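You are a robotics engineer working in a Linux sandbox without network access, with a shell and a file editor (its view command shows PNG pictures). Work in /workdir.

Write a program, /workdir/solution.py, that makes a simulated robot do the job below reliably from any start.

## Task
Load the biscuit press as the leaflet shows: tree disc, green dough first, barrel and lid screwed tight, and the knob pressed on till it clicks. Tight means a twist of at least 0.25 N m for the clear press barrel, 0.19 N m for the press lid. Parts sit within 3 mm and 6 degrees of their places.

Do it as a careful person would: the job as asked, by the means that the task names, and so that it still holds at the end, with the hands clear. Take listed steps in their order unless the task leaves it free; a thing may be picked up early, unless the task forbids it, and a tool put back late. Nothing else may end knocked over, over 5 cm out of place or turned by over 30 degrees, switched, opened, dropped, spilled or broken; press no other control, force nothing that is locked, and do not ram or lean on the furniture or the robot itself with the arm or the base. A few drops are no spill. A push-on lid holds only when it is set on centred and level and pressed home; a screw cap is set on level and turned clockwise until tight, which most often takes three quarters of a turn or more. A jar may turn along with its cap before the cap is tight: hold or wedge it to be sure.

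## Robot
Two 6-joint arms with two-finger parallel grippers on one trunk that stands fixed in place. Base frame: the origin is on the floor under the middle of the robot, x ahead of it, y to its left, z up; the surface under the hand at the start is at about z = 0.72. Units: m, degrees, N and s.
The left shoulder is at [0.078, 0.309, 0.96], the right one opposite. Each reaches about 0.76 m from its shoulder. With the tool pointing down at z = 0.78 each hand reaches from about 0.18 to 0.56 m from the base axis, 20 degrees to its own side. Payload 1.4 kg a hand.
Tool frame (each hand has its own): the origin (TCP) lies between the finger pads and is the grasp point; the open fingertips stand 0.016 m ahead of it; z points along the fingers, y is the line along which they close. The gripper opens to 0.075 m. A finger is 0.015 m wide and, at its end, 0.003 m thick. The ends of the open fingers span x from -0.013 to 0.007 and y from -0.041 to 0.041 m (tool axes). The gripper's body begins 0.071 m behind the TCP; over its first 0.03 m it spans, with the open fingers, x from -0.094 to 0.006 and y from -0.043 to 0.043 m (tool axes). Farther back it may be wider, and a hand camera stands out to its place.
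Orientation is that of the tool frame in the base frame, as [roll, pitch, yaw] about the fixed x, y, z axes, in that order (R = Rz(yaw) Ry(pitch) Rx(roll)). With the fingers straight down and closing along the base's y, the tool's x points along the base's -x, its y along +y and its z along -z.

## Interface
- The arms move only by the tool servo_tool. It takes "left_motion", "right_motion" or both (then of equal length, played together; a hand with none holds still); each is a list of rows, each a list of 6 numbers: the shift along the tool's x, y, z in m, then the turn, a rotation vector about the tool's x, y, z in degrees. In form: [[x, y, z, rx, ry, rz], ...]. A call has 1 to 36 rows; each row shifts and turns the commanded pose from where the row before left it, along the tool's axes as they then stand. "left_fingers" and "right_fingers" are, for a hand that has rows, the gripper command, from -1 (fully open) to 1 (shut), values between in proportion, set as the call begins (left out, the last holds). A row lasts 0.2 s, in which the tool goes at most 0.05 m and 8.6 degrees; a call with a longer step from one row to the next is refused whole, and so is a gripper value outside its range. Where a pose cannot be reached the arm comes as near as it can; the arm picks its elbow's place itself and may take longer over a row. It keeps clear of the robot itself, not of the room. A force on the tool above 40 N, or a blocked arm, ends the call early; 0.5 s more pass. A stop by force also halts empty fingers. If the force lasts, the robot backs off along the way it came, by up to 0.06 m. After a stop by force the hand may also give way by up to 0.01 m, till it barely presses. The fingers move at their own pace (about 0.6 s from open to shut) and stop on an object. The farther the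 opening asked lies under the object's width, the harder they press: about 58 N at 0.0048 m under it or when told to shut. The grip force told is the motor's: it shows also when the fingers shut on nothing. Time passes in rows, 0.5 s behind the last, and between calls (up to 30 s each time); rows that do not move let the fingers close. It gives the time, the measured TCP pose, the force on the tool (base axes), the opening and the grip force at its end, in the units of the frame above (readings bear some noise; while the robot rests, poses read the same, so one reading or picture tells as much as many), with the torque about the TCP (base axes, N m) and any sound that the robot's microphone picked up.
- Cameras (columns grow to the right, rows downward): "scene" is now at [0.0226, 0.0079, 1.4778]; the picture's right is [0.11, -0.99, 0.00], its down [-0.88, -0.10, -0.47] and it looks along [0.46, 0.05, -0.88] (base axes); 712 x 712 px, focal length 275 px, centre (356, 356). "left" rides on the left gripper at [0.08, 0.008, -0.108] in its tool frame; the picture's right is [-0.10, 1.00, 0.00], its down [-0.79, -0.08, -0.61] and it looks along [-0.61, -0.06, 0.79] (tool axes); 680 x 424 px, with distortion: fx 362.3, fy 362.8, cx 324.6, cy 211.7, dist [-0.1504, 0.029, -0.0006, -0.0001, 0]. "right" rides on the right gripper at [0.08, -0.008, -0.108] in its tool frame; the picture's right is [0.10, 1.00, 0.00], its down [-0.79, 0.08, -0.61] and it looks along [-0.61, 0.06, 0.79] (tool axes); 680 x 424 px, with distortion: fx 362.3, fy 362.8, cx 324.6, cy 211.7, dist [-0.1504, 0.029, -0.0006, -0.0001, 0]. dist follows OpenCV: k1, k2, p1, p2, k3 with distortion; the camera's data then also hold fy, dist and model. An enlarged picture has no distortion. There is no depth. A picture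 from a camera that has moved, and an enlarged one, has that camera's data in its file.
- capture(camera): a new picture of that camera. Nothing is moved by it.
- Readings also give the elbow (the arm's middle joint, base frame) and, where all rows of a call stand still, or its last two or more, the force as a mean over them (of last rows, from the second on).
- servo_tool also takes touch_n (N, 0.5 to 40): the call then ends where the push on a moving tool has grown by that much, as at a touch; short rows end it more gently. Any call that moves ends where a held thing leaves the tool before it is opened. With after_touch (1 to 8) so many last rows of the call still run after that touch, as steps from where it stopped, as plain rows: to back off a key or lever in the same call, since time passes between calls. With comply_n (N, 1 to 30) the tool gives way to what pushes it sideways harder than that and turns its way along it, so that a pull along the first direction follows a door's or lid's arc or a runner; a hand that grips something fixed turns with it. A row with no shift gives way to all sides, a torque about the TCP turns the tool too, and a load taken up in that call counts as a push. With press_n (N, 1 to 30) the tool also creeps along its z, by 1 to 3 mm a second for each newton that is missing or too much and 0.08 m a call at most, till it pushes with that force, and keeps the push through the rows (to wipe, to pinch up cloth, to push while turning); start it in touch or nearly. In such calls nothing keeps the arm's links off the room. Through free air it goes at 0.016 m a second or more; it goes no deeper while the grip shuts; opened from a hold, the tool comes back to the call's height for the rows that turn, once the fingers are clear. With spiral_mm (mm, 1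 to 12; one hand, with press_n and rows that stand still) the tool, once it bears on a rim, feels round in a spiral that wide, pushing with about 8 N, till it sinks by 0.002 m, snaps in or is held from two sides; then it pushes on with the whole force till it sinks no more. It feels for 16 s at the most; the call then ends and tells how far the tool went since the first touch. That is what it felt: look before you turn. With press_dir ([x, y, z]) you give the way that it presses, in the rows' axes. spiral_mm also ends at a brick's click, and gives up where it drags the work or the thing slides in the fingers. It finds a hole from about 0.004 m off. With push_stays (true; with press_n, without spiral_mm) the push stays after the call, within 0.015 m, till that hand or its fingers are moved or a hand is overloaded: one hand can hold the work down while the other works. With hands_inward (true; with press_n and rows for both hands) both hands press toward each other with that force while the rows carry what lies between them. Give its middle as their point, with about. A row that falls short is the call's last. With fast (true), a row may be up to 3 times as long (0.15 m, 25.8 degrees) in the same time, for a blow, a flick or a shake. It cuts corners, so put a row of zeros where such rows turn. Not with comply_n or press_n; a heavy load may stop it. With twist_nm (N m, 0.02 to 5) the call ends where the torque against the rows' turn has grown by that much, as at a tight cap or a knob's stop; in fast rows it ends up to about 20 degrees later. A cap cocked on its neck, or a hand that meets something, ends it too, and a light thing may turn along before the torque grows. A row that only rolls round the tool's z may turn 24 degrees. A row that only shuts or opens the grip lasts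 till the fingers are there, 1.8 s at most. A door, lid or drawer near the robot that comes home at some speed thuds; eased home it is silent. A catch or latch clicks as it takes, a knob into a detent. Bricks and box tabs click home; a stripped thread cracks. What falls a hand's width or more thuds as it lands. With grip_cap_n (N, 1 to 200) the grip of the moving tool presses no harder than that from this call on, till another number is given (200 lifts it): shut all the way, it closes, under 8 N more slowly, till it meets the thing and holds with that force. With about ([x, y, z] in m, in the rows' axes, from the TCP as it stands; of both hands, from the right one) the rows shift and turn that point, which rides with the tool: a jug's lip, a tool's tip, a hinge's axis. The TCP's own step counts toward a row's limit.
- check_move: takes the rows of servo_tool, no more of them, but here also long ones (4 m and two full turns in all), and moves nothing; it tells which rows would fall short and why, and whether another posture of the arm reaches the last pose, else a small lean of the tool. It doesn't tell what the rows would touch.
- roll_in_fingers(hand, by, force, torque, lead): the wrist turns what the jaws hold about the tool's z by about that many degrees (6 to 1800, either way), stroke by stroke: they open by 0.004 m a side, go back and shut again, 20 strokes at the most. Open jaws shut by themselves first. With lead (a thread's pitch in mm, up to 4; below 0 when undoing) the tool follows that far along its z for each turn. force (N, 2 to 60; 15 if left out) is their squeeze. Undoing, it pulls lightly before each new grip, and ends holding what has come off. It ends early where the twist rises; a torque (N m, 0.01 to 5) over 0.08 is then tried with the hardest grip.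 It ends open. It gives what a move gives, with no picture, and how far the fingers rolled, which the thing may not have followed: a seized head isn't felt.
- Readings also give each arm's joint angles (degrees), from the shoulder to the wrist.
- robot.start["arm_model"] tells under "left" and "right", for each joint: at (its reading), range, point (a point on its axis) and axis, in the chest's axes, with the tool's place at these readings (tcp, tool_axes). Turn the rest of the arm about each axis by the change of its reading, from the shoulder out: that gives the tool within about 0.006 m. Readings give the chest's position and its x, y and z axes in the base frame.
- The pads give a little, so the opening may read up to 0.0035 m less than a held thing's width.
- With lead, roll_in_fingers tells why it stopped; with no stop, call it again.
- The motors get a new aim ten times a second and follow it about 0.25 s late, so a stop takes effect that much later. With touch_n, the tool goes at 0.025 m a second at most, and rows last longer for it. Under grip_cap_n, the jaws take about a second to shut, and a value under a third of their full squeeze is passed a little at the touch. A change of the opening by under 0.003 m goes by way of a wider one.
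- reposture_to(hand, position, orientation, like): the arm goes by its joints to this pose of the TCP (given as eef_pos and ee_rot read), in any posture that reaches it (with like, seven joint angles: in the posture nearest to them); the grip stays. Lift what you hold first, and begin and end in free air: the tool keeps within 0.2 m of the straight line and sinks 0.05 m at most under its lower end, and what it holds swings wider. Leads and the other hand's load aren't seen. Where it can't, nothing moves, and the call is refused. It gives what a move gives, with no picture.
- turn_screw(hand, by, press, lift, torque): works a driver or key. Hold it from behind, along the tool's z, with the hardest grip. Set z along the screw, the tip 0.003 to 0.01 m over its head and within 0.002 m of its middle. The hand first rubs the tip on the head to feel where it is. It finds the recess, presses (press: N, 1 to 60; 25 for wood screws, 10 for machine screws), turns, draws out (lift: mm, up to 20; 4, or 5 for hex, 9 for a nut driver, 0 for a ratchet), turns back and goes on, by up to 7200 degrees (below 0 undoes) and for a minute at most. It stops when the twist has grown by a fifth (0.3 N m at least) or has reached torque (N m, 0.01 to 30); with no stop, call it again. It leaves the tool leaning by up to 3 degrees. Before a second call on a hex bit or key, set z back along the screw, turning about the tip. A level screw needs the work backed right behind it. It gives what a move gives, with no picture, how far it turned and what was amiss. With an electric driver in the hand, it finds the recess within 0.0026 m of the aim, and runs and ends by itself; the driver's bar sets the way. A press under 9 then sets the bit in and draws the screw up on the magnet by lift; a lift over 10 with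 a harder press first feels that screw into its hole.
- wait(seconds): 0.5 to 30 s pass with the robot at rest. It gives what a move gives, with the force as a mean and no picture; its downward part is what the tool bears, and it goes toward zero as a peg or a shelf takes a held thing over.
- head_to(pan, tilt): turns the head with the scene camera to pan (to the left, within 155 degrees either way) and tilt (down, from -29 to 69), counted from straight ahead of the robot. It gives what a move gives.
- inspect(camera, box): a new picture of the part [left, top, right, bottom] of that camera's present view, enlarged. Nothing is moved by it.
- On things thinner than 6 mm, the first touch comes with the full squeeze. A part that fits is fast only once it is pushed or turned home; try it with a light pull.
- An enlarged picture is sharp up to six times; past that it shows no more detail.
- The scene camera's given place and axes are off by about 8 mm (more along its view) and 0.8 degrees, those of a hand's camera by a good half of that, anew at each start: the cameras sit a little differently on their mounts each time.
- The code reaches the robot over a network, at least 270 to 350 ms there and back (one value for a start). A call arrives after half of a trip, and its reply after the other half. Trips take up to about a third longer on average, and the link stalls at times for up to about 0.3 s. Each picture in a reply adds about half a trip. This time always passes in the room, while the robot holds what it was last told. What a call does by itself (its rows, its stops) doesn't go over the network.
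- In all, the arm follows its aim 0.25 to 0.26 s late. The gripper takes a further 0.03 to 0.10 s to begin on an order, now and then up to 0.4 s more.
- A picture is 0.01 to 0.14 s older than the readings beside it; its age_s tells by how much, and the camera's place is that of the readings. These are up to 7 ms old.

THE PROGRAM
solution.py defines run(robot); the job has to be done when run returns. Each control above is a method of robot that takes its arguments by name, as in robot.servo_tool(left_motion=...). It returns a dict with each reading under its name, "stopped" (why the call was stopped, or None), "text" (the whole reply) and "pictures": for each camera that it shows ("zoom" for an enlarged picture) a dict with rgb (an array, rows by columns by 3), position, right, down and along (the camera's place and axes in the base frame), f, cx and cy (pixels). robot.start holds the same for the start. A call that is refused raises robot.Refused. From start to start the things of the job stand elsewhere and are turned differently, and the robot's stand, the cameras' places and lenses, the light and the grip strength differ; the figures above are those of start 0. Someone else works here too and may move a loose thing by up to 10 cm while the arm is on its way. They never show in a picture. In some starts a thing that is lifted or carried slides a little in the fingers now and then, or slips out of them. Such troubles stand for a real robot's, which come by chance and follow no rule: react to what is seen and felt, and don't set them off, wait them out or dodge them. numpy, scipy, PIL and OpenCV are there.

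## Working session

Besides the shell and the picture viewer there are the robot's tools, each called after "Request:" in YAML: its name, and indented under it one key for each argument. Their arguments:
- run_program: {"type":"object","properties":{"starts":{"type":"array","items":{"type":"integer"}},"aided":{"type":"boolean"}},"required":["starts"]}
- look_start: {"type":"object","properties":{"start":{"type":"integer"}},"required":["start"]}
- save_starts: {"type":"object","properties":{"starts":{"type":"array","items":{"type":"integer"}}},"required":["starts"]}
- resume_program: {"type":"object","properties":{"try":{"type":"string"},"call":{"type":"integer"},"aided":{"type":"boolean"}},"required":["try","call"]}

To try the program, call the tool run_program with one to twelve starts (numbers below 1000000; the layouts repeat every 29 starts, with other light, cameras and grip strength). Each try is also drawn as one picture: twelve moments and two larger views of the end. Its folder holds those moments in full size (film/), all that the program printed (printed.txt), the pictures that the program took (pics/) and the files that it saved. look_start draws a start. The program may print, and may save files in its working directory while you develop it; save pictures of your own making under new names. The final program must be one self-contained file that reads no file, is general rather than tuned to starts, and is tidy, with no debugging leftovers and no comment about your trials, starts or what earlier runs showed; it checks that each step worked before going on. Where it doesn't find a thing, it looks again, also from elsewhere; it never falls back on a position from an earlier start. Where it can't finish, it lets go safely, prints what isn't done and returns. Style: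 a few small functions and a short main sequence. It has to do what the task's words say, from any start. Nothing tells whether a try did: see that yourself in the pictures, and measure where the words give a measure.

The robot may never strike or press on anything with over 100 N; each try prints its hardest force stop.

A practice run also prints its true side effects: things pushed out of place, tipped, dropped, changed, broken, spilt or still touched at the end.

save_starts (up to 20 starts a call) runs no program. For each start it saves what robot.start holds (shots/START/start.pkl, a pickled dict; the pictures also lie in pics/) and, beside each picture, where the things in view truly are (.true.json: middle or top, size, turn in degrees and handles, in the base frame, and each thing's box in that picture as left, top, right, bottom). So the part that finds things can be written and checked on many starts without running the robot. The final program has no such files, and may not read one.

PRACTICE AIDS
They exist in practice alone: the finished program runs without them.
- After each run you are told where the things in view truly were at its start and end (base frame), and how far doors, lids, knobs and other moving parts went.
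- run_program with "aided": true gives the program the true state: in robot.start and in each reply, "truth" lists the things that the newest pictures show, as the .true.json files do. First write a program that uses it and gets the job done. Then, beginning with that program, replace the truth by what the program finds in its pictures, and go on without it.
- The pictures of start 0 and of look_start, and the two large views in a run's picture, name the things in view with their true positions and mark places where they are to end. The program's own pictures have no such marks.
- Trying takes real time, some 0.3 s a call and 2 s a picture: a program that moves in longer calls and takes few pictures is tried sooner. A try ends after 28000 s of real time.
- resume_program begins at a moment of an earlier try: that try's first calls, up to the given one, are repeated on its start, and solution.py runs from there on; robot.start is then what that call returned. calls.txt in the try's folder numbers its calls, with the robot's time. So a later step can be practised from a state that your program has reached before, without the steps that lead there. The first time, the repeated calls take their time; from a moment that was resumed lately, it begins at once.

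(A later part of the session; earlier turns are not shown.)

```bash
cd /workdir; cat src/4_hand.py src/5_plan.py
```

```text
# ---------------------------------------------------------------- an arm

WIDEST = 0.075
JOINT_RANGES = np.array([(-148, 173), (-88, 118), (30, 165), (-88, 88), (8, 172), (-118, 118)])
FRICTION = np.array([0.3, 0.75, 0.55, 0.4, 0.35, 0.35])  # degrees by which friction lets a joint trail its aim
STIFFNESS = np.radians([80, 80, 80, 10, 10, 10])         # N m per degree
MISREAD = np.array([0.2, 0.2, 0.2, 3.0, 3.0, 3.0])       # degrees by which a joint's reading may be off
FINGER_EDGES = [((7, 2.75, 14.5), (7, 7.5, -12)), ((7, 7.5, -12), (7.2, 14.8, -30)), ((5, 0.26, 16), (-6, 0.26, 16)),
                ((6.5, 0.8, 15.5), (6.5, 1.7, 15.5)), ((-6, 0.26, 16), (-30.5, 0.68, -15))]   # mm, y from the pad


def forward(sign, q):
    """The tool pose of the left (sign 1) or right arm; the joints' axes; the TCP's way per radian of each."""
    axes = [(0, 0, -sign), (0, 1, 0), (0, 1, 0), (0, 1, 0), (0, 0, sign), (-sign, 0, 0)]
    links = [(0.02, 0, 0), (0, 0, 0.264), (0.245, 0, 0.06), (0.074, 0, 0), (0, 0, 0), (0.1663, 0, -0.044)]
    p, R, hinges = np.array([0.06, 0.3 * sign, 0.96]), np.eye(3), []
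    for axis, link, degrees in zip(np.array(axes), links, q - [0, 0, 90, 0, 90, 0]):
        hinges.append((p, R @ axis))
        R = R @ turn(axis * degrees)
        p = p + R @ link
    places, axes = np.array(hinges).transpose(1, 0, 2)
    return (p, R @ turn([0, 90, 0])), axes, np.cross(axes, p - places)


def joints(sign, p, R):
    """The joint angles for one or many tool poses; NaN when out of reach."""
    wrist = p - R @ [0.044, 0, 0.1663] - [0.06, 0.3 * sign, 0.96]
    swivel = np.arctan2(wrist[..., 1], wrist[..., 0])
    local = Rotation.from_rotvec(-swivel[..., None] * UP) * Rotation.from_matrix(R @ turn([0, -90, 0]))
    pitch, yaw, roll = local.as_euler("YZX").T
    x, z = norm(wrist[..., :2]) - 0.02 - 0.074 * np.cos(pitch), wrist[..., 2] + 0.074 * np.sin(pitch)
    upper, lower = 0.264, np.hypot(0.245, 0.06)
    with np.errstate(invalid="ignore"):
        bend = np.arccos((x * x + z * z - upper ** 2 - lower ** 2) / (2 * upper * lower))
    shoulder = np.arctan2(x, z) - np.arctan2(lower * np.sin(bend), upper + lower * np.cos(bend))
    elbow = bend + np.arctan2(0.06, 0.245)
    return np.degrees([-sign * swivel, shoulder, elbow, pitch - shoulder - elbow + np.pi / 2,
                       sign * yaw + np.pi / 2, -sign * roll]).T


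def leeway(q):
    """The degrees left to the nearest joint limit."""
    return np.nan_to_num(np.minimum(q - JOINT_RANGES[:, 0], JOINT_RANGES[:, 1] - q).min(-1), nan=-90)


def fit_fingers(view, width):
    """The camera's pose in the tool frame, from how it sees the fingers, and the share of their edges that fits."""
    ends = np.array(FINGER_EDGES) * MM + [0, width / 2, 0]
    start, end = np.concatenate([ends, ends * [1, -1, 1]]).transpose(1, 0, 2)
    points = np.concatenate([start + (end - start) * share for share in np.linspace(0.05, 0.95, 12)])
    normals = unit(np.cross(np.tile(end - start, (12, 1)), points - view.eye))
    contour = points, normals, np.full(len(points), OUTLINE)
    shifts = grid([0.012, 0.014, 0.024], [MM, MM, 2 * MM]) @ view.R.T
    view.eye = view.eye - shifts[agreement(view, contour, shifts, None, 2.5).argmax()]
    for reach in (7, 5, 3, 2, 2):
        shift, twist, match = snap(view, contour, view.eye, reach, (0.02, 0.2), np.zeros(3))
        view.eye, view.R = view.eye - shift, turn(-twist) @ view.R
    return (view.eye, view.R), match


class Hand:
    """An arm with its gripper and camera. Its angles are the readings plus offsets that the camera finds."""

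    def __init__(self, robot, side):
        self.robot, self.side, self.sign = robot, side, 1 if side == "left" else -1
        self.reply, self.lens = robot.start, robot.capture(camera=side)["pictures"][side]
        self.offsets, self.doubt, self.trail = np.zeros(6), np.diag(MISREAD ** 2), FRICTION
        self.aim, self.held, self.drift, self.unsure = self.angles, None, np.zeros(3), 0.03
        (p, R), (eye, axes) = self.reading, camera_pose(self.lens)
        self.mount, self.mount_match = ((eye - p) @ R, R.T @ axes), 0.0

    def read(self, name):
        return np.array(self.reply[f"{self.side}_{name}"])

    @property
    def reading(self):
        return self.read("eef_pos"), Rotation.from_euler("xyz", self.read("ee_rot"), degrees=True).as_matrix()

    @property
    def angles(self):
        return joints(self.sign, *self.reading) + self.offsets

    @property
    def pose(self):
        return self.pose_at(self.angles)

    @property
    def width(self):
        return float(self.read("gripper_width"))

    @property
    def load(self):
        return self.held.carried(self.pose)

    def pose_at(self, q):
        return forward(self.sign, q)[0]

    def outward(self, point):
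        return flat(point - [0.06, 0.3 * self.sign, 0])

    def line(self, start, end, step):
        return [joints(self.sign, *pose) for pose in between(start, end, step)]

    def follow(self, path, width=None):
        """Leads the aim through a list of joint angles."""
        if not np.isfinite(path).all():
            raise Trouble("a pose is out of reach")
        poses = [self.pose_at(self.aim - self.offsets)]
        for q in path:
            poses += between(poses[-1], self.pose_at(q - self.offsets), 0.048, 8.4)
        rows = [np.r_[(b[0] - a[0]) @ a[1], turn_of(a[1].T @ b[1])].round(7).tolist() for a, b in zip(poses, poses[1:])]
        fingers = {} if width is None else {self.side + "_fingers": max(1 - 2 * float(width) / WIDEST, -1.0)}
        for k in range(0, len(rows), 36):
            motion = {self.side + "_motion": rows[k:k + 36]}
            if len(rows) > 2 and "fall short" in self.robot.check_move(**motion)["text"]:
                raise Trouble("a pose is out of reach")
            self.reply = self.robot.servo_tool(**motion, **fingers)
            if self.reply["stopped"]:
                self.aim = self.angles
                raise Trouble(f"the {self.side} arm was stopped")
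            self.aim = joints(self.sign, *poses[:k + 37][-1]) + self.offsets

    def fingers(self, width):
        self.follow([self.aim], width)

    def go(self, pose, step=0.02, lead=0.0, push=0.0):
        """Moves the aim in a line. With push, it ends so that the soft joints bear down with that many N."""
        q = joints(self.sign, *pose)
        if leeway(q) < -4:
            raise Trouble("a pose is out of reach")
        q = q + lead - push * forward(self.sign, q)[2][:, 2] / STIFFNESS
        self.follow(self.line(self.pose_at(self.aim), self.pose_at(q), step))

    def nudge(self, pose, step=0.008, free=True):
        """A move that leads each joint by as much as its friction makes it trail."""
        before, gap = self.angles, self.aim - self.angles
        way = np.clip((joints(self.sign, *pose) - before) / (0.7 * FRICTION), -1, 1)
        lead = gap + way * np.maximum(self.trail - np.sign(way) * gap, 0)
        self.go(pose, step, np.clip(lead, -1.3 * self.trail, 1.3 * self.trail))
        if free:
            self.learn(np.sign(way) * ((self.angles - before) * way > 0.25))

    def learn(self, way):
        """After a free move in which the joints last turned that way: corrects what is known of aim and friction."""
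        gap = np.clip(self.aim - self.angles, -2 * self.trail, 2 * self.trail)
        surplus = way * gap - abs(way) * self.trail
        self.aim = self.angles + gap - 0.25 * way * surplus
        self.trail = np.clip(self.trail + 0.1 * surplus, 0.5 * FRICTION, 2 * FRICTION)

    def settle(self, pose, within, tries, point=(0, 0, 0), step=0.008):
        """Nudges till a point of the tool frame is within so many mm (x, y, z) of where the pose puts it."""
        for _ in range(tries):
            p, R = self.pose
            if norm((pose[0] - p + (pose[1] - R) @ point) / within) < MM and norm(turn_of(R.T @ pose[1])) < 1.5:
                break
            self.nudge(pose, step)

    def zoom(self, points, margin):
        """An enlarged picture of points that are given in the tool frame."""
        v, lens = (points - self.mount[0]) @ self.mount[1], self.lens
        depth, size = np.maximum(v[:, 2:], 0.05), np.array(lens["rgb"].shape[1::-1])
        xy = np.concatenate([(v[:, :2] + k * margin) / depth for k in (-1, 1)])
        uv = xy * (1 + lens["dist"][0] * np.minimum(norm(xy)[:, None] ** 2, 1)) * lens["f"] + [lens["cx"], lens["cy"]]
        low, high = np.clip([uv.min(0), uv.max(0)], 0, size)
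        half = size / 2 * max(*((high - low) / size), 0.17)
        middle = np.clip((low + high) / 2, half, size - half)
        box = [int(x) for x in (*(middle - half), *(middle + half))]
        return self.robot.inspect(camera=self.side, box=box)["pictures"]["zoom"]

    def look(self, bodies, margin):
        (p, R), camera = self.pose, chain(self.pose, self.mount)
        points = np.concatenate([body.contour(camera[0], 8 * MM)[0] for body in bodies])
        return View(self.zoom((points - p) @ R, margin), camera, (p, R, self.width))

    def calibrate(self):
        """Finds where the camera truly sits, unless that is known already."""
        if self.mount_match < 0.8:
            view = View(self.zoom(np.zeros((1, 3)), 0.042), self.mount)
            self.mount, self.mount_match = max(fit_fingers(view, self.width), (self.mount, self.mount_match),
                                               key=lambda fitted: fitted[1])

    def own(self, body):
        """A body that the head has seen, where this hand expects it."""
        return body._replace(base=body.base + self.drift)

    def level(self, seen, blur):
        """Learns the offsets from an upright body whose tilt was measured to `blur` degrees; returns it as now seen."""
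        pose, axes, _ = forward(self.sign, self.angles)
        H, P = axes[:, :2].T, self.doubt + np.diag((0.08 * MISREAD) ** 2)
        gain = P @ H.T @ np.linalg.inv(H @ P @ H.T + np.eye(2) * blur ** 2)
        change = gain @ turn_of(swing(seen.axis, UP))[:2]
        self.offsets, self.aim, self.doubt = self.offsets + change, self.aim + change, P - gain @ H @ P
        return seen.seen_from(pose).carried(self.pose)

    def compare(self, seen, known):
        """Learns the drift from a body that hand and head have both seen, unless it has been moved in between."""
        change, limit = seen.base - self.own(known).base, 0.022 + self.unsure
        if norm(change) > limit:
            self.drift = self.drift + unit(change) * 0.008
            raise Trouble(f"the {seen.shape.name} is not where it was")
        self.drift, self.unsure = self.drift + change, 0.0

    def grips(self, shape):
        return abs(self.width + 2 * MM - FITS[shape].width) < 4 * MM


# ---------------------------------------------------------------- planning

PAD = np.array([0.001, 0.0, 0.012])   # the point between the pads through which a gripped part's axis runs
#                      fingertips' height on the part, its width there, its seat in the press, its height as it enters
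Fit = namedtuple("Fit", "tips width seat mouth")
ROBOT = np.array([(-10, 0, 0.86, 10.16), (0.06, 0.3, 1, 0.05), (0.06, -0.3, 1, 0.05)])   # its base as posts
LEANS = {BARREL: 15, PLUNGER: 30}
FITS = {shape: Fit(*np.array(mm) * MM) for shape, mm in {
    FOOT: (13, 57, 0, 0), DISC: (-4, 47, 14, 26), BARREL: (74, 48, 17, 26), GREEN_ROLL: (20, 37, 16.5, 115),
    CREAM_ROLL: (20, 37, 50.5, 115), PLUNGER: (48, 12, 84.5, 115), LID: (3.5, 55.5, 106, 178.5),
    KNOB: (8, 38, 166, 178.5)}.items()}


def opening(shape):
    return min(FITS[shape].width + 0.03, WIDEST)


def hand_hull(width):
    """Balls (x, y, z, radius) in the tool frame that stand for the fingers, gripper, wrist and camera."""
    levels = [(16, -6, 2.5, 0), (3, -16, 4, 1), (-10, -27, 6, 2), (-35, -46, 14, 4), (-64, -70, 26, 6)]
    fingers = [(x, side * (width / MM / 2 + y), z, r) for z, back, y, r in levels
               for x in np.linspace(back, 7, 3) for side in (-1, 1)]
    boxes = [((-44, 0, -85), (45, 45, 12), 10), ((-44, 0, -150), (12, 12, 35), 24), ((88, 0, -120), (9, 16, 9), 19),
             ((35, 0, -135), (25, 1, 1), 15)]
    balls = [np.c_[grid(half, half) + middle, np.full(27, r)] for middle, half, r in boxes]
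    return np.concatenate([fingers, *balls]) * MM


def balls_of(body):
    heights = np.linspace(0, body.shape.height, 2 + int(body.shape.height / 0.025))
    return np.array([(*body.at(z), body.shape.radius_at(z)) for z in heights])


def posts_of(body):
    """Upright cylinders (x, y, top, radius) that cover a body."""
    posts = balls_of(body)
    posts[:, 2] += posts[:, 3] * norm(flat(body.axis))
    posts[:-1, 2] = np.maximum(posts[:-1, 2], posts[1:, 2])
    return posts


def clearance(p, R, hull, posts):
    """For each tool pose: how far the hull stays from the posts, and how far above the table."""
    points = p[:, None] + hull[:, :3] @ R.transpose(0, 2, 1)
    beside = np.hypot(points[..., :1] - posts[:, 0], points[..., 1:2] - posts[:, 1]) - posts[:, 3]
    apart = np.maximum(beside, points[..., 2:] - posts[:, 2]).min(2, initial=1.0)
    return (apart - hull[:, 3]).min(1), (points[..., 2] - hull[:, 3]).min(1) - TABLE


def gripped(shape, lean):
    """A part in the tool frame, gripped with the tool leaning against its axis."""
    axis = UP @ facing(0, lean)
    return Body(shape, PAD - axis * (FITS[shape].tips + 0.0065 * abs(axis[0]) + 0.004 * abs(axis[2])), axis)


def pose_for(held, place, R):
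    """The tool pose nearest to orientation R that brings a held part to a place."""
    R = swing(R @ held.axis, place.axis) @ R
    return place.base - R @ held.base, R


def lookout(hand, p, R, sight):
    """Draws tool positions back till the camera has the point `sight` well in its picture."""
    eye, along = p + R @ hand.mount[0], R @ hand.mount[1][:, 2]
    ahead, steepest = unit(flat(along)), np.minimum(np.arcsin(-along[..., 2]) + np.radians(21), 1.5)
    short = (eye - sight)[..., 2] / np.tan(steepest) - ((sight - eye) * ahead).sum(-1)
    return p - ahead * np.clip(short, 0, 0.16)[..., None]


def approach(hand, held, place, rise, sight, posts, aside=0.0):
    """The best side from which to come down on a place: its score, and the pose from which to look first.

    A part in the hand would hide the sight, so that pose may lie aside."""
    R = turn(np.arange(0, 360, 10)[:, None] * place.axis) @ swing(held.axis, place.axis)
    p = place.base - R @ held.base
    first = lookout(hand, p + UP * (rise + 0.015 + (0 if aside else 2.5 * hand.unsure)), R, sight) + R[..., 1] * aside
    stops = [p, p + UP * rise / 2, p + UP * rise, (p + UP * rise + first) / 2, first]
    q = np.array([joints(hand.sign, stop + hand.drift, R) for stop in stops])
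    score, free, bent = np.full(len(R), -np.inf), leeway(q).min(0), q[..., 2].min(0)
    ok, hull = (free > 2) & (bent > 40), hand_hull(opening(held.shape))
    if ok.any():
        apart, above = np.min([clearance(stop[ok], R[ok], hull, posts) for stop in stops], 0)
        for stop in stops[3:] if aside else []:
            apart = np.minimum(apart, clearance(stop[ok], R[ok], balls_of(held), posts)[0])
        room = np.minimum(apart, 6 * above) / MM
        ease = np.minimum(free, 20) + np.minimum(bent, 60) - abs(q[0, :, 5]) / 10 - abs(q[0, :, 4] - 90) / 5
        score[ok] = np.where(room < 6, room - 30, np.minimum(room, 12) + (np.minimum(room, 30) + ease[ok]) / 4)
    return score.max(), (first[score.argmax()] + hand.drift, R[score.argmax()])


def delivery(hand, held, place, posts):
    """The approach for a part that is held."""
    return max((approach(hand, held, place, 0.015, np.r_[place.base[:2], TABLE], posts, aside) for aside in (-0.06, 0.06)),
               key=lambda option: option[0])


def raised(hand, pose, height):
    """Joint angles for the pose lifted to at least that height, and drawn in as far as the reach asks."""
    p = np.r_[pose[0][:2], max(pose[0][2], height)]
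    for back in np.arange(0, 0.3, 0.01):
        q = joints(hand.sign, p - unit(hand.outward(p)) * back, pose[1])
        if leeway(q) > 1:
            return q
    raise Trouble("no way leads there")


def travel(hand, pose, posts, width=None):
    """Goes up, across and down to a pose, as low as the things on the table allow."""
    hull = np.concatenate([hand_hull(WIDEST)] + ([balls_of(hand.held)] if hand.held else []))
    for height in np.arange(TABLE + 0.05, TABLE + 0.37, 0.02):
        start, end = raised(hand, hand.pose, height), raised(hand, pose, height)
        across = np.linspace(start, end, 2 + int(abs(end - start).max() / (4 if hand.held else 5)))
        p, R = map(np.array, zip(*[hand.pose_at(q) for q in across]))
        apart, above = clearance(p - hand.drift, R, hull, posts)
        if apart.min() > 0.03 and above.min() > 0.03:
            break
    hand.follow([*hand.line(hand.pose, hand.pose_at(start), 0.025), *across], width)
    hand.learn(np.sign(end - start) * (abs(end - start) > 2))
    hand.settle(pose, (8, 8, 8), 1, step=0.02)
```

```bash
cd /workdir; cat src/6_bench.py; cat src/7_job.py
```

```text
# ---------------------------------------------------------------- the table

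CELLS = grid([0.33, 0.65, 0], [0.08, 0.08, 1]) + [0.5, 0, TABLE]
PLAN = (np.mgrid[10:100, -70:71, :1] * 0.01).reshape(3, 90, 141).transpose(1, 2, 0) + UP * TABLE   # a point per cm


def panorama(robot, pan):
    """An enlarged view of the table from the head."""
    robot.head_to(pan=pan, tilt=60)
    lens = robot.start["pictures"]["scene"]
    side, middle, top = int(0.8 * lens["f"]), int(lens["cx"]), int(lens["cy"] - 0.42 * lens["f"])
    left, right = (robot.inspect(camera="scene", box=[x, top, x + side, top + side])["pictures"]["zoom"]
                   for x in (middle - side, middle))
    exposure = np.median((left["rgb"][:, -4:].mean(1) + 1) / (right["rgb"][:, :4].mean(1) + 1), 0)
    return View({**left, "rgb": np.hstack([left["rgb"], right["rgb"] * exposure])}, camera_pose(left))


def spot(view, shape, cells, taken):
    """The part standing somewhere in the cells, clear of the bodies that are taken; else None."""
    model = Body(shape, UP * (0.02 if shape in (DISC, STAR, HEART) else 0))
    for body in scan(view, [model], cells):
        axis = body.axis if angle(body.axis, UP) > 12 else UP
        middle = view.toward(body.middle, TABLE + model.middle[2])
        apart = all(norm(flat(middle - other.middle)) > 0.03 for other in taken)
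        if apart and body.match > (0.45 if len(shape.rings) else 0.67):
            return Body(shape, middle - axis * shape.height / 2, axis, body.match)


class Bench:
    """The robot, where the loose parts are, and which parts are in the press."""

    def __init__(self, robot):
        self.robot, self.hands = robot, [Hand(robot, side) for side in ("left", "right")]
        self.parts, self.loaded, self.fixed, self.room = {}, [FOOT], ROBOT, None

    @property
    def stack(self):
        return Stack([(shape, FITS[shape].seat) for shape in self.loaded])

    @property
    def press(self):
        return self.parts[FOOT]._replace(shape=self.stack)

    @property
    def holder(self):
        return next((hand for hand in self.hands if hand.held), None)

    def by_reach(self, shape):
        return sorted(self.hands, key=lambda hand: norm(hand.outward(self.parts[shape].base)))

    def posts(self, *without):
        bodies = [self.press if shape is FOOT else body for shape, body in self.parts.items() if shape not in without]
        return np.concatenate([self.fixed] + [posts_of(body) for body in bodies])

    def park(self, hand):
        pose = np.array([0.3, 0.5 * hand.sign, 0.98]), facing(40 * hand.sign)
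        if hand.held and not hand.grips(hand.held.shape):
            hand.held = None
        if not hand.held and hand.read("grasp_force") > 5:
            hand.fingers(hand.width + 0.015)
        if norm(hand.pose[0] - pose[0]) > 0.04:
            travel(hand, pose, self.posts(), None if hand.held else WIDEST)
        if hand.width > WIDEST - 2 * MM:
            hand.calibrate()

    def views(self):
        """Views of the table: from the head, then from each hand."""
        for pan in (0, 30, -30):
            yield panorama(self.robot, pan)
        for hand in self.hands:
            for x, y, yaw in ((0.3, 0.2, -10), (0.45, 0.35, -70)):
                travel(hand, (np.array([x, y * hand.sign, 1.0]), facing(yaw * hand.sign)), self.posts())
                eye, R = chain(hand.pose, hand.mount)
                view = View(hand.zoom(np.zeros((1, 3)), 0.2), (eye - hand.drift, R))
                self.park(hand)
                yield view

    def note(self, view, shape):
        """Finds a part in the view, first where it was; tells whether it did."""
        model = self.stack if shape is FOOT and BARREL in self.loaded else shape
        taken = [body for body in self.parts.values() if body.match]
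        near = [flat(self.parts[shape].base) + UP * TABLE] if shape in self.parts else []
        body = spot(view, model, near, taken) or spot(view, model, CELLS, taken)
        if body:
            self.parts[shape] = body._replace(shape=shape)
        return body is not None

    def chart(self, view):
        """Maps the room on the table. Red that is no part is on the leaflet, which the hands must keep clear of."""
        uv, known = view.pixels(PLAN), False
        for *point, radius in np.concatenate([balls_of(body) for body in (self.press, *self.parts.values())]):
            known |= norm(uv - view.pixels(point)) * view.pitch(point) < 1.3 * radius + 0.01
        bare = known | (sample(cv2.erode(view.bare(), np.ones((9, 9))), uv) > 0.5)
        self.room = cv2.distanceTransform(np.uint8(bare), cv2.DIST_L2, 5) * 0.01
        red = view.coloured(REDDISH) * (view.rgb[..., 0] > 0.6 * np.median(view.rgb))
        red = ~known & (sample(cv2.blur(red, (9, 9)), uv) > 0.3)
        front = PLAN[red & (red.cumsum(0) == 1)]
        self.fixed = np.concatenate([ROBOT, np.c_[front + UP * 0.27, np.full(len(front), 0.02)]])

    def survey(self, needed):
        """Takes the hands out of the way and finds the loose things; the foot and the needed part must be there."""
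        for hand in self.hands:
            self.park(hand)
        self.parts = {shape: body._replace(match=0.0) for shape, body in self.parts.items()}
        gone = self.loaded[1:] + [hand.held.shape for hand in self.hands if hand.held]
        missing, first = [shape for shape in (*FITS, STAR, HEART) if shape not in gone], None
        for view in self.views():
            missing, first = [shape for shape in missing if not self.note(view, shape)], first or view
            if FOOT not in missing and needed not in missing:
                return self.chart(first)
        raise Trouble(f"the {missing[0].name} is not found")

    def free_spot(self, shape, hand):
        """A place with room around it, where that hand can stand a part and from where it can get to the press."""
        hands = self.hands if shape is FOOT or norm(hand.outward(self.press.base)) > 0.47 else [hand]
        spots, bare, posts = PLAN[22:40, 30:-30].reshape(-1, 3), self.room[22:40, 30:-30].ravel(), self.posts(shape)
        room = (norm(spots[:, None, :2] - posts[:, :2]) - posts[:, 3]).min(1)
        far = abs(np.array([norm(hand.outward(spots)) for hand in hands]) - 0.35)
        score = np.minimum(room, 0.08) + np.minimum(room, 0.13) / 3 + 9 * np.minimum(bare, shape.radius + 0.025)
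        effort = np.maximum(far.max(0), 0.04) / 3 + np.maximum(far.min(0), 0.06) * 2 + abs(spots[:, 1]) / 50
        return spots[np.argmax(score - effort)]


# ---------------------------------------------------------------- picking up and setting down

Grip = namedtuple("Grip", "score hand held pose")


def find(view, guess, spread, others=()):
    body = seek(view, guess, spread, others)
    if body.match < 0.42:
        raise Trouble(f"the {body.shape.name} is not seen where it should be")
    return body


def rise(shape):
    return shape.height - FITS[shape].tips + 0.018


def best_grip(bench, hands, goal):
    """The hand, grip and first viewpoint that suit both the part's place and its goal."""
    part, on_press, options = bench.parts[goal.shape], goal.base[2] > TABLE + 0.015, []
    posts, around = bench.posts(part.shape), bench.posts(part.shape, FOOT if on_press else None)
    for hand in hands:
        for lean in range(0, LEANS.get(part.shape, 45) + 1, 5) if on_press else range(-30, 66, 5):
            held = gripped(part.shape, lean)
            pick, pose = approach(hand, held, part, rise(part.shape), part.base, posts)
            put = delivery(hand, held, goal, around)[0] if pick > -np.inf else pick
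            options.append(Grip(min(pick, put) + (pick + put) / 4 - abs(lean - 15) / 8, hand, held, pose))
    return max(options, key=lambda grip: grip.score)


def check_load(hand, view, others=()):
    """Measures anew how the part sits in the fingers."""
    hand.held = find(view, hand.load, 0.02, others).seen_from(hand.pose)


def come_to_part(bench, grip):
    """Goes to where the hand sees the part, and returns the part as that hand sees it."""
    hand, known = grip.hand, bench.parts[grip.held.shape]
    travel(hand, grip.pose, bench.posts(), opening(known.shape))
    spread = 0.03 + hand.unsure
    part = find(hand.look([hand.own(known)], spread), hand.own(known), spread)
    if angle(part.axis, UP) < 10:
        part = hand.level(part, 1.0)
    hand.compare(part, known)
    bench.parts[known.shape] = known._replace(axis=part.axis)
    return part


def fetch(bench, grip, goal):
    """Picks a part up."""
    shape, hand, part = goal.shape, grip.hand, come_to_part(bench, grip)
    grip = best_grip(bench, [hand], goal)
    if grip.score < 0:
        raise Trouble(f"there is no room to grip the {shape.name}")
    p, R = pose_for(grip.held, part, grip.pose[1])
    travel(hand, (p + UP * rise(shape), R), bench.posts(shape))
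    part = find(hand.look([part], 0.012), part, 0.02)
    p, R = pose_for(grip.held, part, R)
    hand.settle((p + UP * rise(shape), R), (6, 6, 20), 2, PAD)
    hand.settle((p, R), (2.5, 2.5, 1.5), 6, PAD)
    hand.fingers(0)
    if not hand.grips(shape):
        raise Trouble(f"the fingers missed the {shape.name}")
    part = part.seen_from(hand.pose)
    hand.held = Body(shape, part.base * [1, 0, 1], unit(part.axis * [1, 0, 1]))
    del bench.parts[shape]


def let_go(hand):
    hand.go(hand.pose)
    hand.fingers(WIDEST)
    if hand.grips(hand.held.shape):
        hand.fingers(0)
        raise Trouble("the fingers have no room to open")
    hand.held = None


def set_down(bench, hand):
    """Stands the part that a hand holds on a free spot."""
    goal = Body(hand.held.shape, bench.free_spot(hand.held.shape, hand))
    p, R = pose_for(hand.held, hand.own(goal), delivery(hand, hand.held, goal, bench.posts())[1][1])
    travel(hand, (p + UP * 0.025, R), bench.posts())
    check_load(hand, hand.look([hand.load], 0.01))
    p, R = pose_for(hand.held, hand.own(goal), R)
    hand.nudge((p - UP * 0.005, R), free=False)
    let_go(hand)
    bench.parts[goal.shape] = goal


def move(bench, shape):
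    """Stands the part on a free spot; if it cannot be gripped, first what stands in its way. Tells which it was."""
    place = bench.parts[shape].base
    loose = [body for body in bench.parts.values() if body.shape in FITS and body.shape not in (shape, FOOT, DISC)]
    for other in [shape] + [body.shape for body in sorted(loose, key=lambda b: norm(b.base - place) - b.shape.height)]:
        goals = {hand: Body(other, bench.free_spot(other, hand)) for hand in bench.hands}
        grip = max((best_grip(bench, [hand], goal) for hand, goal in goals.items()), key=lambda grip: grip.score)
        if grip.score > 0:
            fetch(bench, grip, goals[grip.hand])
            set_down(bench, grip.hand)
            return other
    raise Trouble(f"there is no room to grip the {shape.name}")


# ---------------------------------------------------------------- at the press

RIMS = {DISC: [], BARREL: [(26, 1.3, 4)], GREEN_ROLL: [(115, 1.8, 6)], CREAM_ROLL: [(115, 1.8, 6)],
        PLUNGER: [(115, 1.0, 8)], LID: [(167, 1.8, 6), (153, 1.0, 8), (115, 1.5, 4)], KNOB: [(178.5, 1.2, 4)]}


def on_axis(press, shape, height):
    return Body(shape, press.at(height), press.axis)


def offset(part, press):
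    """How far a part's underside is from the press's axis, and how high up the press."""
    height = (part.base - press.base) @ press.axis
    return norm(part.base - press.at(height)), height


def come_to_press(bench, hand, pose):
    """Goes to a pose from which the hand sees the whole press, and returns the press as that hand sees it."""
    travel(hand, pose, bench.posts())
    press, load = hand.own(bench.press), [hand.load] if hand.held else []
    view = hand.look([press, *load], 0.02 + hand.unsure)
    if hand.held:
        check_load(hand, view)
    foot = seek(view, press._replace(shape=FOOT), 0.035 + hand.unsure, load)
    press = hand.level(find(view, foot._replace(shape=press.shape), 0.02, load), 0.5)
    hand.compare(press, bench.press)
    return press


def sight(hand, press):
    """Measures the held part and the press in one picture; returns the press."""
    view = hand.look([press, hand.load], 0.008)
    check_load(hand, view, [press])
    return find(view, press, 0.02, [hand.load])


def hover(hand, press, R, height, play):
    """Holds the part at that height and no farther than play from the axis."""
    for _ in range(8):
        pose = pose_for(hand.held, on_axis(press, hand.held.shape, height), R)
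        hand.settle(pose, (0.8 * play / MM, 0.8 * play / MM, 2.5), 8, hand.held.base)
        press = sight(hand, press)
        if offset(hand.load, press)[0] < play:
            break
    return press


def pass_rim(hand, press, R, rim, play, depth):
    """Lowers the part past a rim by depth, and tries again whenever it lands on the rim."""
    for _ in range(10):
        press = hover(hand, press, R, rim + 0.004, play)
        hand.nudge(pose_for(hand.held, on_axis(press, hand.held.shape, rim - depth - 0.003), R), 0.004, free=False)
        press = sight(hand, press)
        if offset(hand.load, press)[1] < rim - depth / 2:
            return press
        hand.nudge((hand.pose[0] + UP * 0.006, hand.pose[1]))
        press = sight(hand, press)
    raise Trouble(f"the {hand.held.shape.name} does not go in")


def click(hand):
    p, R = hand.pose
    for push in (10, 20, 30):
        hand.go((p - UP * 0.008, R), 0.01, push=push)
        if "snap" in hand.reply["text"] or "click" in hand.reply["text"]:
            return
    raise Trouble("the knob does not click")


def put_in(bench, hand):
    shape = hand.held.shape
    pose = delivery(hand, hand.held, on_axis(bench.press, shape, FITS[shape].mouth), bench.posts(FOOT))[1]
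    press, R = come_to_press(bench, hand, pose), pose[1]
    hand.nudge(pose_for(hand.held, on_axis(press, shape, FITS[shape].mouth + 0.018), R), 0.015)
    press = sight(hand, press)
    for rim in RIMS[shape]:
        press = pass_rim(hand, press, R, *np.array(rim) * MM)
    if shape is DISC:
        tips = (hand_hull(0)[:6, :3] - hand.held.base) @ hand.held.axis
        press = hover(hand, press, R, FITS[DISC].mouth + 0.005 - tips.min(), MM)
    if shape is PLUNGER:
        hand.nudge(pose_for(hand.held, on_axis(press, shape, FITS[shape].seat + 0.002), R), free=False)
    if shape is KNOB:
        click(hand)
    let_go(hand)
    bench.loaded.append(shape)
    return seated(hand, press, shape)


def seated(hand, press, shape):
    press = press._replace(shape=Stack([part for part in press.shape.parts if part[0] is not shape]))
    part = on_axis(press, shape, FITS[shape].seat)
    view = hand.look([press, part], 0.01)
    press = seek(view, press, 0.02, [part])
    part = locate(view, on_axis(press, shape, FITS[shape].seat), 0.008, 0.004, [press])
    return press, part


def stroke(hand, push, felt):
    """Grips and turns half a turn clockwise, bearing down; tells whether the twist showed the thread tight."""
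    hand.fingers(0)
    (p, R), tight = hand.pose, False
    for degrees in range(0, 181, 30):
        pose = p, turn(-degrees * UP) @ R
        hand.go(pose, 0.015, push=push)
        felt += [hand.read("wrist_torque")[2]] if degrees else []
        tight = len(felt) > 1 and min(felt[-2:]) > 0.3
        if tight:
            break
    hand.go(pose, 0.015)
    return tight


def tighten(bench, shape):
    """Screws the part down from above, bearing on it so that the foot stands still till the thread is tight."""
    hand, held, felt = bench.by_reach(FOOT)[0], gripped(shape, 0), []
    R = facing(heading(hand.outward(bench.press.base)) + 90)
    press = come_to_press(bench, hand, pose_for(held, on_axis(hand.own(bench.press), shape, FITS[shape].seat + 0.07), R))
    for _ in range(7):
        hand.nudge(pose_for(held, on_axis(press, shape, FITS[shape].seat + 0.003), R), 0.015)
        press, part = seated(hand, press, shape)
        hand.settle(pose_for(held, part._replace(axis=press.axis), R), (2, 2, 2), 5)
        start = hand.pose
        tight = stroke(hand, 30 if shape is BARREL else 26, felt)
        press = press._replace(base=np.r_[press.seen_from(start).carried(hand.pose).base[:2], press.base[2]])
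        hand.held = held
        let_go(hand)
        if tight:
            return seated(hand, press, shape)
        hand.go((start[0], turn(-90 * UP) @ R))
    raise Trouble(f"the {shape.name} does not get tight")


# ---------------------------------------------------------------- the job

def set_out(bench, shape):
    return move(bench, shape) is shape


def load(bench, shape):
    goal, hand = on_axis(bench.press, shape, FITS[shape].mouth), bench.holder
    if hand and (hand.held.shape is not shape or delivery(hand, hand.held, goal, bench.posts(FOOT))[0] < 0
                 or angle(hand.held.axis, -UP) > LEANS.get(shape, 45) + 12):
        return set_down(bench, hand)
    if not hand:
        grip = best_grip(bench, bench.hands, goal)
        if grip.score < 0:
            move(bench, shape)
            return False
        fetch(bench, grip, goal)
    return put_in(bench, bench.holder)


def persist(bench, step, shape):
    """Looks at the table and works on a step till it is done; tells whether it got done."""
    for _ in range(10):
        try:
            bench.survey(shape)
            if step(bench, shape):
                return True
        except (Trouble, bench.robot.Refused) as trouble:
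            print(f"{step.__name__} {shape.name}: {trouble}")
    return False


def run(robot):
    bench = Bench(robot)
    steps = [(set_out, FOOT), (load, DISC), (load, BARREL), (tighten, BARREL), (load, GREEN_ROLL), (load, CREAM_ROLL),
             (load, PLUNGER), (load, LID), (tighten, LID), (load, KNOB)]
    while steps and persist(bench, *steps[0]):
        del steps[0]
    for hand in bench.hands:
        bench.park(hand)
    print("not done: " + ", ".join(f"{step.__name__} {shape.name}" for step, shape in steps) if steps else "done")
```

```bash
cd /workdir; cat dev/dbg0.py dev/dbg1.py dev/lib.py dev/cal.py dev/sv.py dev/sv2.py dev/r1.py; ls runs | tail -8; ls runs/032_start0 | head -30
```

```text
import re,builtins,pickle,os
np.set_printoptions(precision=4,suppress=True,linewidth=200)
def log(*a):
    with open('log.txt','a') as f: builtins.print(re.sub(r'(?<=\S) +',' ',' '.join(map(str,a))).replace('[ ','[').replace(' ]',']'),file=f)
SH=dict(foot=FOOT,tree=DISC,star=STAR,heart=HEART,barrel=BARREL,green=GREEN_ROLL,cream=CREAM_ROLL,lid=LID,knob=KNOB,plunger=PLUNGER)
GAP=True
def mm(v): return np.round(np.array(v)*1e3,1)
def rp(L,h): return np.array(L[h+'_eef_pos']),Rotation.from_euler('xyz',L[h+'_ee_rot'],degrees=True).as_matrix()
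class Spy:
    def __init__(s,r): s.r=r; s.Refused=r.Refused; s.start=r.start; 'scene' in r.start['pictures'] or r.start['pictures'].update(r.capture(camera='scene')['pictures']); s.truth={}; s.note(r.start,True); s.last=r.start; s.aim={h:rp(r.start,h) for h in ('left','right')}
    def note(s,rep,quiet=False):
        o=''
        for t in rep.get('truth') or []:
            n=[k for k,v in SH.items() if t['name'].endswith(v.name)]; n=n[0] if n else t['name']
            key=(t['centre'],t.get('yaw'),t.get('tilt'))
            if n in s.truth and s.truth[n]!=key: o+=f" |{n} {[round(x*1e3) for x in key[0]]} y{key[1]} t{key[2]}"
            s.truth[n]=key
        return o
    def true(s,shape):
        n=[k for k,v in SH.items() if v is shape][0]
        return Body(shape,np.array(s.truth[n][0])-UP*shape.height/2)
    def __getattr__(s,name):
        def call(**kw):
            L=getattr(s.r,name)(**kw); n=s.r._n-1; s.n=n; o=s.note(L)
            h=kw.get('hand') or ('left' if 'left_motion' in kw else 'right' if 'right_motion' in kw else None)
            if name=='check_move':
                if 'short' in L['text'] or n<12: log(f'#{n}',L['text'][:200])
            elif h:
                s.last=L
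                for row in kw.get(h+'_motion',[]): s.aim[h]=chain(s.aim[h],(np.array(row[:3]),turn(row[3:])))
                sg=1 if h=='left' else -1; gap=f"gap{mm(s.aim[h][0]-L[h+'_eef_pos'])}{(joints(sg,*s.aim[h])-joints(sg,*rp(L,h))).round(1)}" if GAP else ''
                pickle.dump((n,h,s.aim[h],{k:v for k,v in L.items() if k not in('pictures','text')}),open('replies.pkl','ab'))
                extra=[l for l in L['text'].split('\n') if l and not l.startswith(('left_','right_','left joints','right joints','chest','head pan','time_s'))]
                opt={k:v for k,v in kw.items() if not k.endswith('_motion') and k!='hand'}
                log(f"#{n} t{L['time_s']} {h[0]} {mm(L[h+'_eef_pos'])} {gap} F{np.round(L[h+'_force']).astype(int)} T{L[h+'_wrist_torque']} w{mm(L[h+'_gripper_width'])} g{L[h+'_grasp_force']:.0f}",name if name!='servo_tool' else '',opt or '',*extra,o)
            elif o: log(f'#{n}',name,o)
            return L
        return call
def draw(view,bodies,scale=1):
    im=np.clip(view.rgb,0,255).astype(np.uint8)[...,::-1].copy()
    if scale!=1: im=cv2.resize(im,None,fx=scale,fy=scale,interpolation=cv2.INTER_CUBIC)
    for b in bodies:
        P,N,K=b.contour(view.eye,max(7*view.pitch(b.middle)/scale,MM)); ok=view.shows(P,[o for o in bodies if o is not b])
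        for (u,v),k,o in zip((view.pixels(P)+.5)*scale-.5,K,ok):
            if o: cv2.circle(im,(int(u*16),int(v*16)),12,[(255,255,0),(0,255,255),(255,0,0)][k],-1,cv2.LINE_AA,4)
    return im
def sb(b): return f"{b.shape.name.replace('press ','')} {mm(b.base)} a{turn_of(swing(UP,b.axis))[:2].round(1)} m{b.match:.2f}"
def pk(b): return ([k for k,v in SH.items() if v is b.shape][0],b.base,b.axis,b.match)
def dump(n,view,**kw):
    pickle.dump(dict(png=cv2.imencode('.png',np.clip(view.rgb,0,255).astype(np.uint8))[1],f=view.f,centre=view.centre,pose=(view.eye,view.R),jaws=view.jaws,**kw),open(f'v{n:03}.pkl','wb'))

# ---- debugging wrappers
GAP=False
def _wrap(name,show):
    f=globals()[name]
    def g(*a,**k):
        r=f(*a,**k); show(r,*a,**k); return r
    g.__name__=name; globals()[name]=g
def _enter(name,txt=lambda *a,**k:''):
    f=globals()[name]
    def g(*a,**k):
        log('==',name,txt(*a,**k))
        return f(*a,**k)
    g.__name__=name; globals()[name]=g
def print(*a): log('!!',*a); builtins.print(*a)
def pk(b): return ([k for k,v in SH.items() if v is b.shape][0] if not isinstance(b.shape,Stack) else [(pk(Body(s,0))[0],z) for s,z in b.shape.parts],b.base,b.axis,b.match)
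def _rec(r,view,guess,others,args):
    log(f'   see@{SPY.n}',sb(r),'d',mm(r.base-guess.base))
    view.rec=getattr(view,'rec',[])+[dict(guess=pk(guess),found=pk(r),others=[pk(o) for o in others],args=args)]
    dump(SPY.n,view,rec=view.rec)
_wrap('seek',lambda r,view,guess,spread,others=():_rec(r,view,guess,others,spread))
def _rel(part,press):
    b=part.seen_from((press.base,swing(UP,press.axis))); return f'{mm(b.base)} tilt {angle(b.axis,UP):.1f}'
_wrap('sight',lambda r,hand,*a:log('   OFF',_rel(hand.load,r)))
_wrap('seated',lambda r,*a:log('   SEAT',_rel(r[1],r[0]),round(r[1].match,2)))
_wrap('best_grip',lambda r,*a:log('   GRIP',r.hand.side[0],round(angle(r.held.axis,-UP)),f's{r.score:.0f}'))
_wrap('stroke',lambda r,hand,push,felt:log('   FELT',np.round(np.array(felt)*100).astype(int)) if r else 0)
_enter('fetch',lambda b,g,goal,*a:goal.shape.name); _enter('tighten'); _enter('set_down')
_enter('put_in'); _enter('pass_rim',lambda h,p,R,*a:mm(a))
_chart=Bench.chart
def chart(self,view):
    _chart(self,view); o=''
    for s,b in self.parts.items():
        n=pk(b)[0]; e=b.middle-SPY.true(s).middle if n in SPY.truth else np.zeros(3)
        o+=f' {n}{b.match*100:.0f}'+(f'!!{mm(e)}' if norm(e)>.04 else '')
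    log(f'   survey@{SPY.n}',o); dump(SPY.n,view,rec=[dict(found=pk(b)) for b in self.parts.values()])
Bench.chart=chart
_cmp=Hand.compare
def compare(self,seen,known):
    log('   drift',mm(self.drift),'->',mm(seen.base-known.base),'offs',self.offsets.round(1)); _cmp(self,seen,known)
Hand.compare=compare
_run=run
def run(robot):
    global SPY
    import time; SPY=Spy(robot); t0=time.time(); _run(SPY); log('real',round(time.time()-t0),'cpu',round(time.process_time()))
import glob,pickle,time,sys,os
exec(''.join(open(f).read()+'\n' for f in sorted(glob.glob('/workdir/src/[0-9]*.py'))))
np.set_printoptions(precision=4,suppress=True,linewidth=170)
NAMES=dict(foot=FOOT,tree=DISC,star=STAR,heart=HEART,barrel=BARREL,green=GREEN_ROLL,cream=CREAM_ROLL,lid=LID,knob=KNOB,plunger=PLUNGER)
def loadpic(tag):
    c,rep,tr=pickle.load(open(tag+'.pkl','rb')); c['rgb']=cv2.imread(tag+'.png')[...,::-1].copy(); return c,rep,tr
def true_body(tr,shape):
    t=[t for t in tr if t['name'].endswith(shape.name)]
    if not t: return None
    return Body(shape,np.array(t[0]['centre'])-UP*shape.height/2)
def draw(view,bodies,scale=1,img=None):
    im=np.clip(view.rgb,0,255).astype(np.uint8)[...,::-1].copy() if img is None else img
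    if scale!=1: im=cv2.resize(im,None,fx=scale,fy=scale,interpolation=cv2.INTER_CUBIC)
    for b in bodies:
        P,N,K=b.contour(view.eye,max(8*view.pitch(b.middle)/scale,MM)); ok=view.shows(P,[o for o in bodies if o is not b])
        for (u,v),k,o in zip((view.pixels(P)+.5)*scale-.5,K,ok):
            if o: cv2.circle(im,(int(u*16),int(v*16)),12,[(255,255,0),(0,255,255),(255,0,0)][k],-1,cv2.LINE_AA,4)
    return im
def unpk(t): return Body(NAMES[t[0]] if isinstance(t[0],str) else Stack([(NAMES[n],z) for n,z in t[0]]),*t[1:])
def loadview(f):
    d=pickle.load(open(f,'rb')); v=View(dict(rgb=cv2.imdecode(d['png'],1),f=d['f'],cx=d['centre'][0]+.5,cy=d['centre'][1]+.5),d['pose'],d['jaws']); return v,d
def mm(v): return np.round(np.array(v)*1e3,1)
def sb(b): return f"{b.shape.name.replace('press ','')} {mm(b.base)} a{turn_of(swing(UP,b.axis))[:2].round(1)} m{b.match:.2f}"
def replies(d):
    o=[]
    with open(d+'/replies.pkl','rb') as f:
        while True:
            try: o.append(pickle.load(f))
            except EOFError: return o
def rp(L,h): return np.array(L[h+'_eef_pos']),Rotation.from_euler('xyz',L[h+'_ee_rot'],degrees=True).as_matrix()
def pano(d):
    if os.path.exists(d+'/pano.pkl'):
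        a,b,tr=pickle.load(open(d+'/pano.pkl','rb')); a['rgb']=cv2.imread(d+'/pano.png')[...,::-1].copy()
    else:
        a,_,_=loadpic(d+'/half_0'); b,_,_=loadpic(d+'/half_1'); tr=pickle.load(open(d+'/truth.pkl','rb')); k=a['f']/b['f']
        im=cv2.warpAffine(b['rgb'],np.array([[k,0,a['cx']-.5-k*(b['cx']-.5)],[0,k,a['cy']-.5-k*(b['cy']-.5)]]),(int(a['cx']+k*(712-b['cx']))-1,712),flags=cv2.INTER_CUBIC,borderMode=cv2.BORDER_REPLICATE)
        im[:,:705]=a['rgb'][:,:705]; a['rgb']=im
    return View(a,camera_pose(a)),tr
PANOS=sorted(glob.glob('/workdir/runs/008_start*')+glob.glob('/workdir/runs/030_start*'))
exec(open('/workdir/dev/lib.py').read())
# per-feature residuals of the stack, and linear bundle for section corrections
def feats(view,body,others):
    R=swing(UP,body.axis); eye=(view.eye-body.base)@R; parts=body.shape.parts if isinstance(body.shape,Stack) else [(body.shape,0)]
    P,N,K=body.contour(view.eye,MM); keep=view.shows(P,others); P,N,K=P[keep],N[keep],K[keep]
    L=(P-body.base)@R; r=norm(L[:,:2]); rad=np.c_[L[:,:2]/r[:,None],0*r]@R.T; ids=[]
    far=(L[:,:2]@unit(eye[:2]))/r
    for ri,zi,k,f in zip(r,L[:,2],K,far):
        bestd=1,None
        for s,z0 in parts:
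            if s not in (FOOT,BARREL,LID,body.shape): continue
            nm=s.name.split()[1]
            if k==RING:
                for j,z in enumerate(s.rings):
                    if abs(z+z0-zi)<1e-5: bestd=0,[(f'ring{j}',1)]
                continue
            S=s.section+[0,z0]
            for j in range(len(S)):
                a,b=S[j],S[(j+1)%len(S)]; t=np.clip((np.array([ri,zi])-a)@(b-a)/((b-a)@(b-a)),0,1); dd=norm(a+t*(b-a)-[ri,zi])
                if dd<bestd[0]-1e-9: bestd=dd,[(f'{nm}{j}',1)] if t<1e-4 else [(f'{nm}{(j+1)%len(S)}',1)] if t>1-1e-4 else [(f'{nm}side{j}',1)]
        ids.append(bestd[1][0][0]+('f' if f<0 and 'side' not in bestd[1][0][0] else ''))
    uv=view.pixels(P); n=(view.pixels(P+N*1e-4)-uv)/1e-4
    off,clear=edge_offsets(view,uv,unit(n),K==RING,4)
    return np.array(ids),off/norm(n)*1e3,clear,np.c_[N,np.radians(np.cross(P-body.middle,N))*1e3],np.c_[(N*rad).sum(1),N@body.axis]
if __name__=='__main__':
  for a in sys.argv[1:]:
    if not a.isdigit(): d=glob.glob('/workdir/runs/'+a)[0]; continue
    v,r=loadview(f'{d}/v{int(a):03}.pkl'); x=[x for x in r['rec'] if not isinstance(x['found'][0],str)][-1]; b=unpk(x['found']); o=[unpk(t) for t in x['others']]
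    b=b._replace(shape=Stack([(s,FITS[s].seat) for s,z in b.shape.parts])); b=fit(v,b,others=o)
    ids,off,clear,J,G=feats(v,b,o)
    print(a,f'el{90-angle(v.eye-b.middle,b.axis):.0f}',sb(b),' '.join(f'{i}:{np.median(off[(ids==i)&(clear>4)]):+.2f}({((ids==i)&(clear>4)).sum()})' for i in np.unique(ids) if ((ids==i)&(clear>4)).sum()>12))
# sv.py RUNDIR n n n ... : montage of saved views with found bodies
exec(open('/workdir/dev/lib.py').read())
d=glob.glob('/workdir/runs/'+sys.argv[1])[0]; ims=[]
for n in sys.argv[2:]:
    if not n.isdigit(): d=glob.glob('/workdir/runs/'+n)[0]; continue
    v,r=loadview(f'{d}/v{int(n):03}.pkl'); last={}
    for x in r['rec']: last[str(x['found'][0])]=unpk(x['found'])
    im=draw(v,list(last.values())); im=cv2.resize(im,(680,424)) if im.shape[:2]!=(424,680) else im
    cv2.putText(im,n,(5,20),0,.7,(0,0,255),2); ims.append(im)
if len(ims)%2 and len(ims)>1: ims.append(ims[0]*0)
cv2.imwrite('/workdir/tmp/m.png',np.vstack([np.hstack(ims[i:i+2]) for i in range(0,len(ims),2)]))
exec(open('/workdir/dev/lib.py').read())
d=glob.glob('/workdir/runs/'+sys.argv[1])[0]; ims=[]
for n in sys.argv[2:]:
    if not n.isdigit(): d=glob.glob('/workdir/runs/'+n)[0]; continue
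    v,r=loadview(f'{d}/v{int(n):03}.pkl'); last={}
    for x in r['rec']: last[str(x['found'][0])]=unpk(x['found'])
    B=list(last.values())[-2:]
    im=draw(v,B,2); u=int(np.clip(v.pixels(B[-1].middle)[0]*2,400,im.shape[1]-400)); im=im[:,u-400:u+400].copy()
    cv2.putText(im,n,(5,20),0,.7,(0,0,255),2); ims.append(im)
cv2.imwrite('/workdir/tmp/m.png',np.hstack(ims))
def _run(robot):
    bench=Bench(robot); order=list(FITS); bench.loaded=order[:NLOADED]
    for shape in order[NLOADED:]: load(bench,shape)
030_start44
030_start45
030_start47
031_start0
031_start15
031_start2
031_start4
032_start0
calls.txt
film
film.png
log.txt
pics
printed.txt
replies.pkl
solution.py
v011.pkl
v014.pkl
v017.pkl
v022.pkl
v026.pkl
v030.pkl
v038.pkl
v047.pkl
v050.pkl
v053.pkl
v061.pkl
v064.pkl
v068.pkl
v071.pkl
v099.pkl
v103.pkl
v106.pkl
v114.pkl
v145.pkl
v148.pkl
v151.pkl
v159.pkl
```

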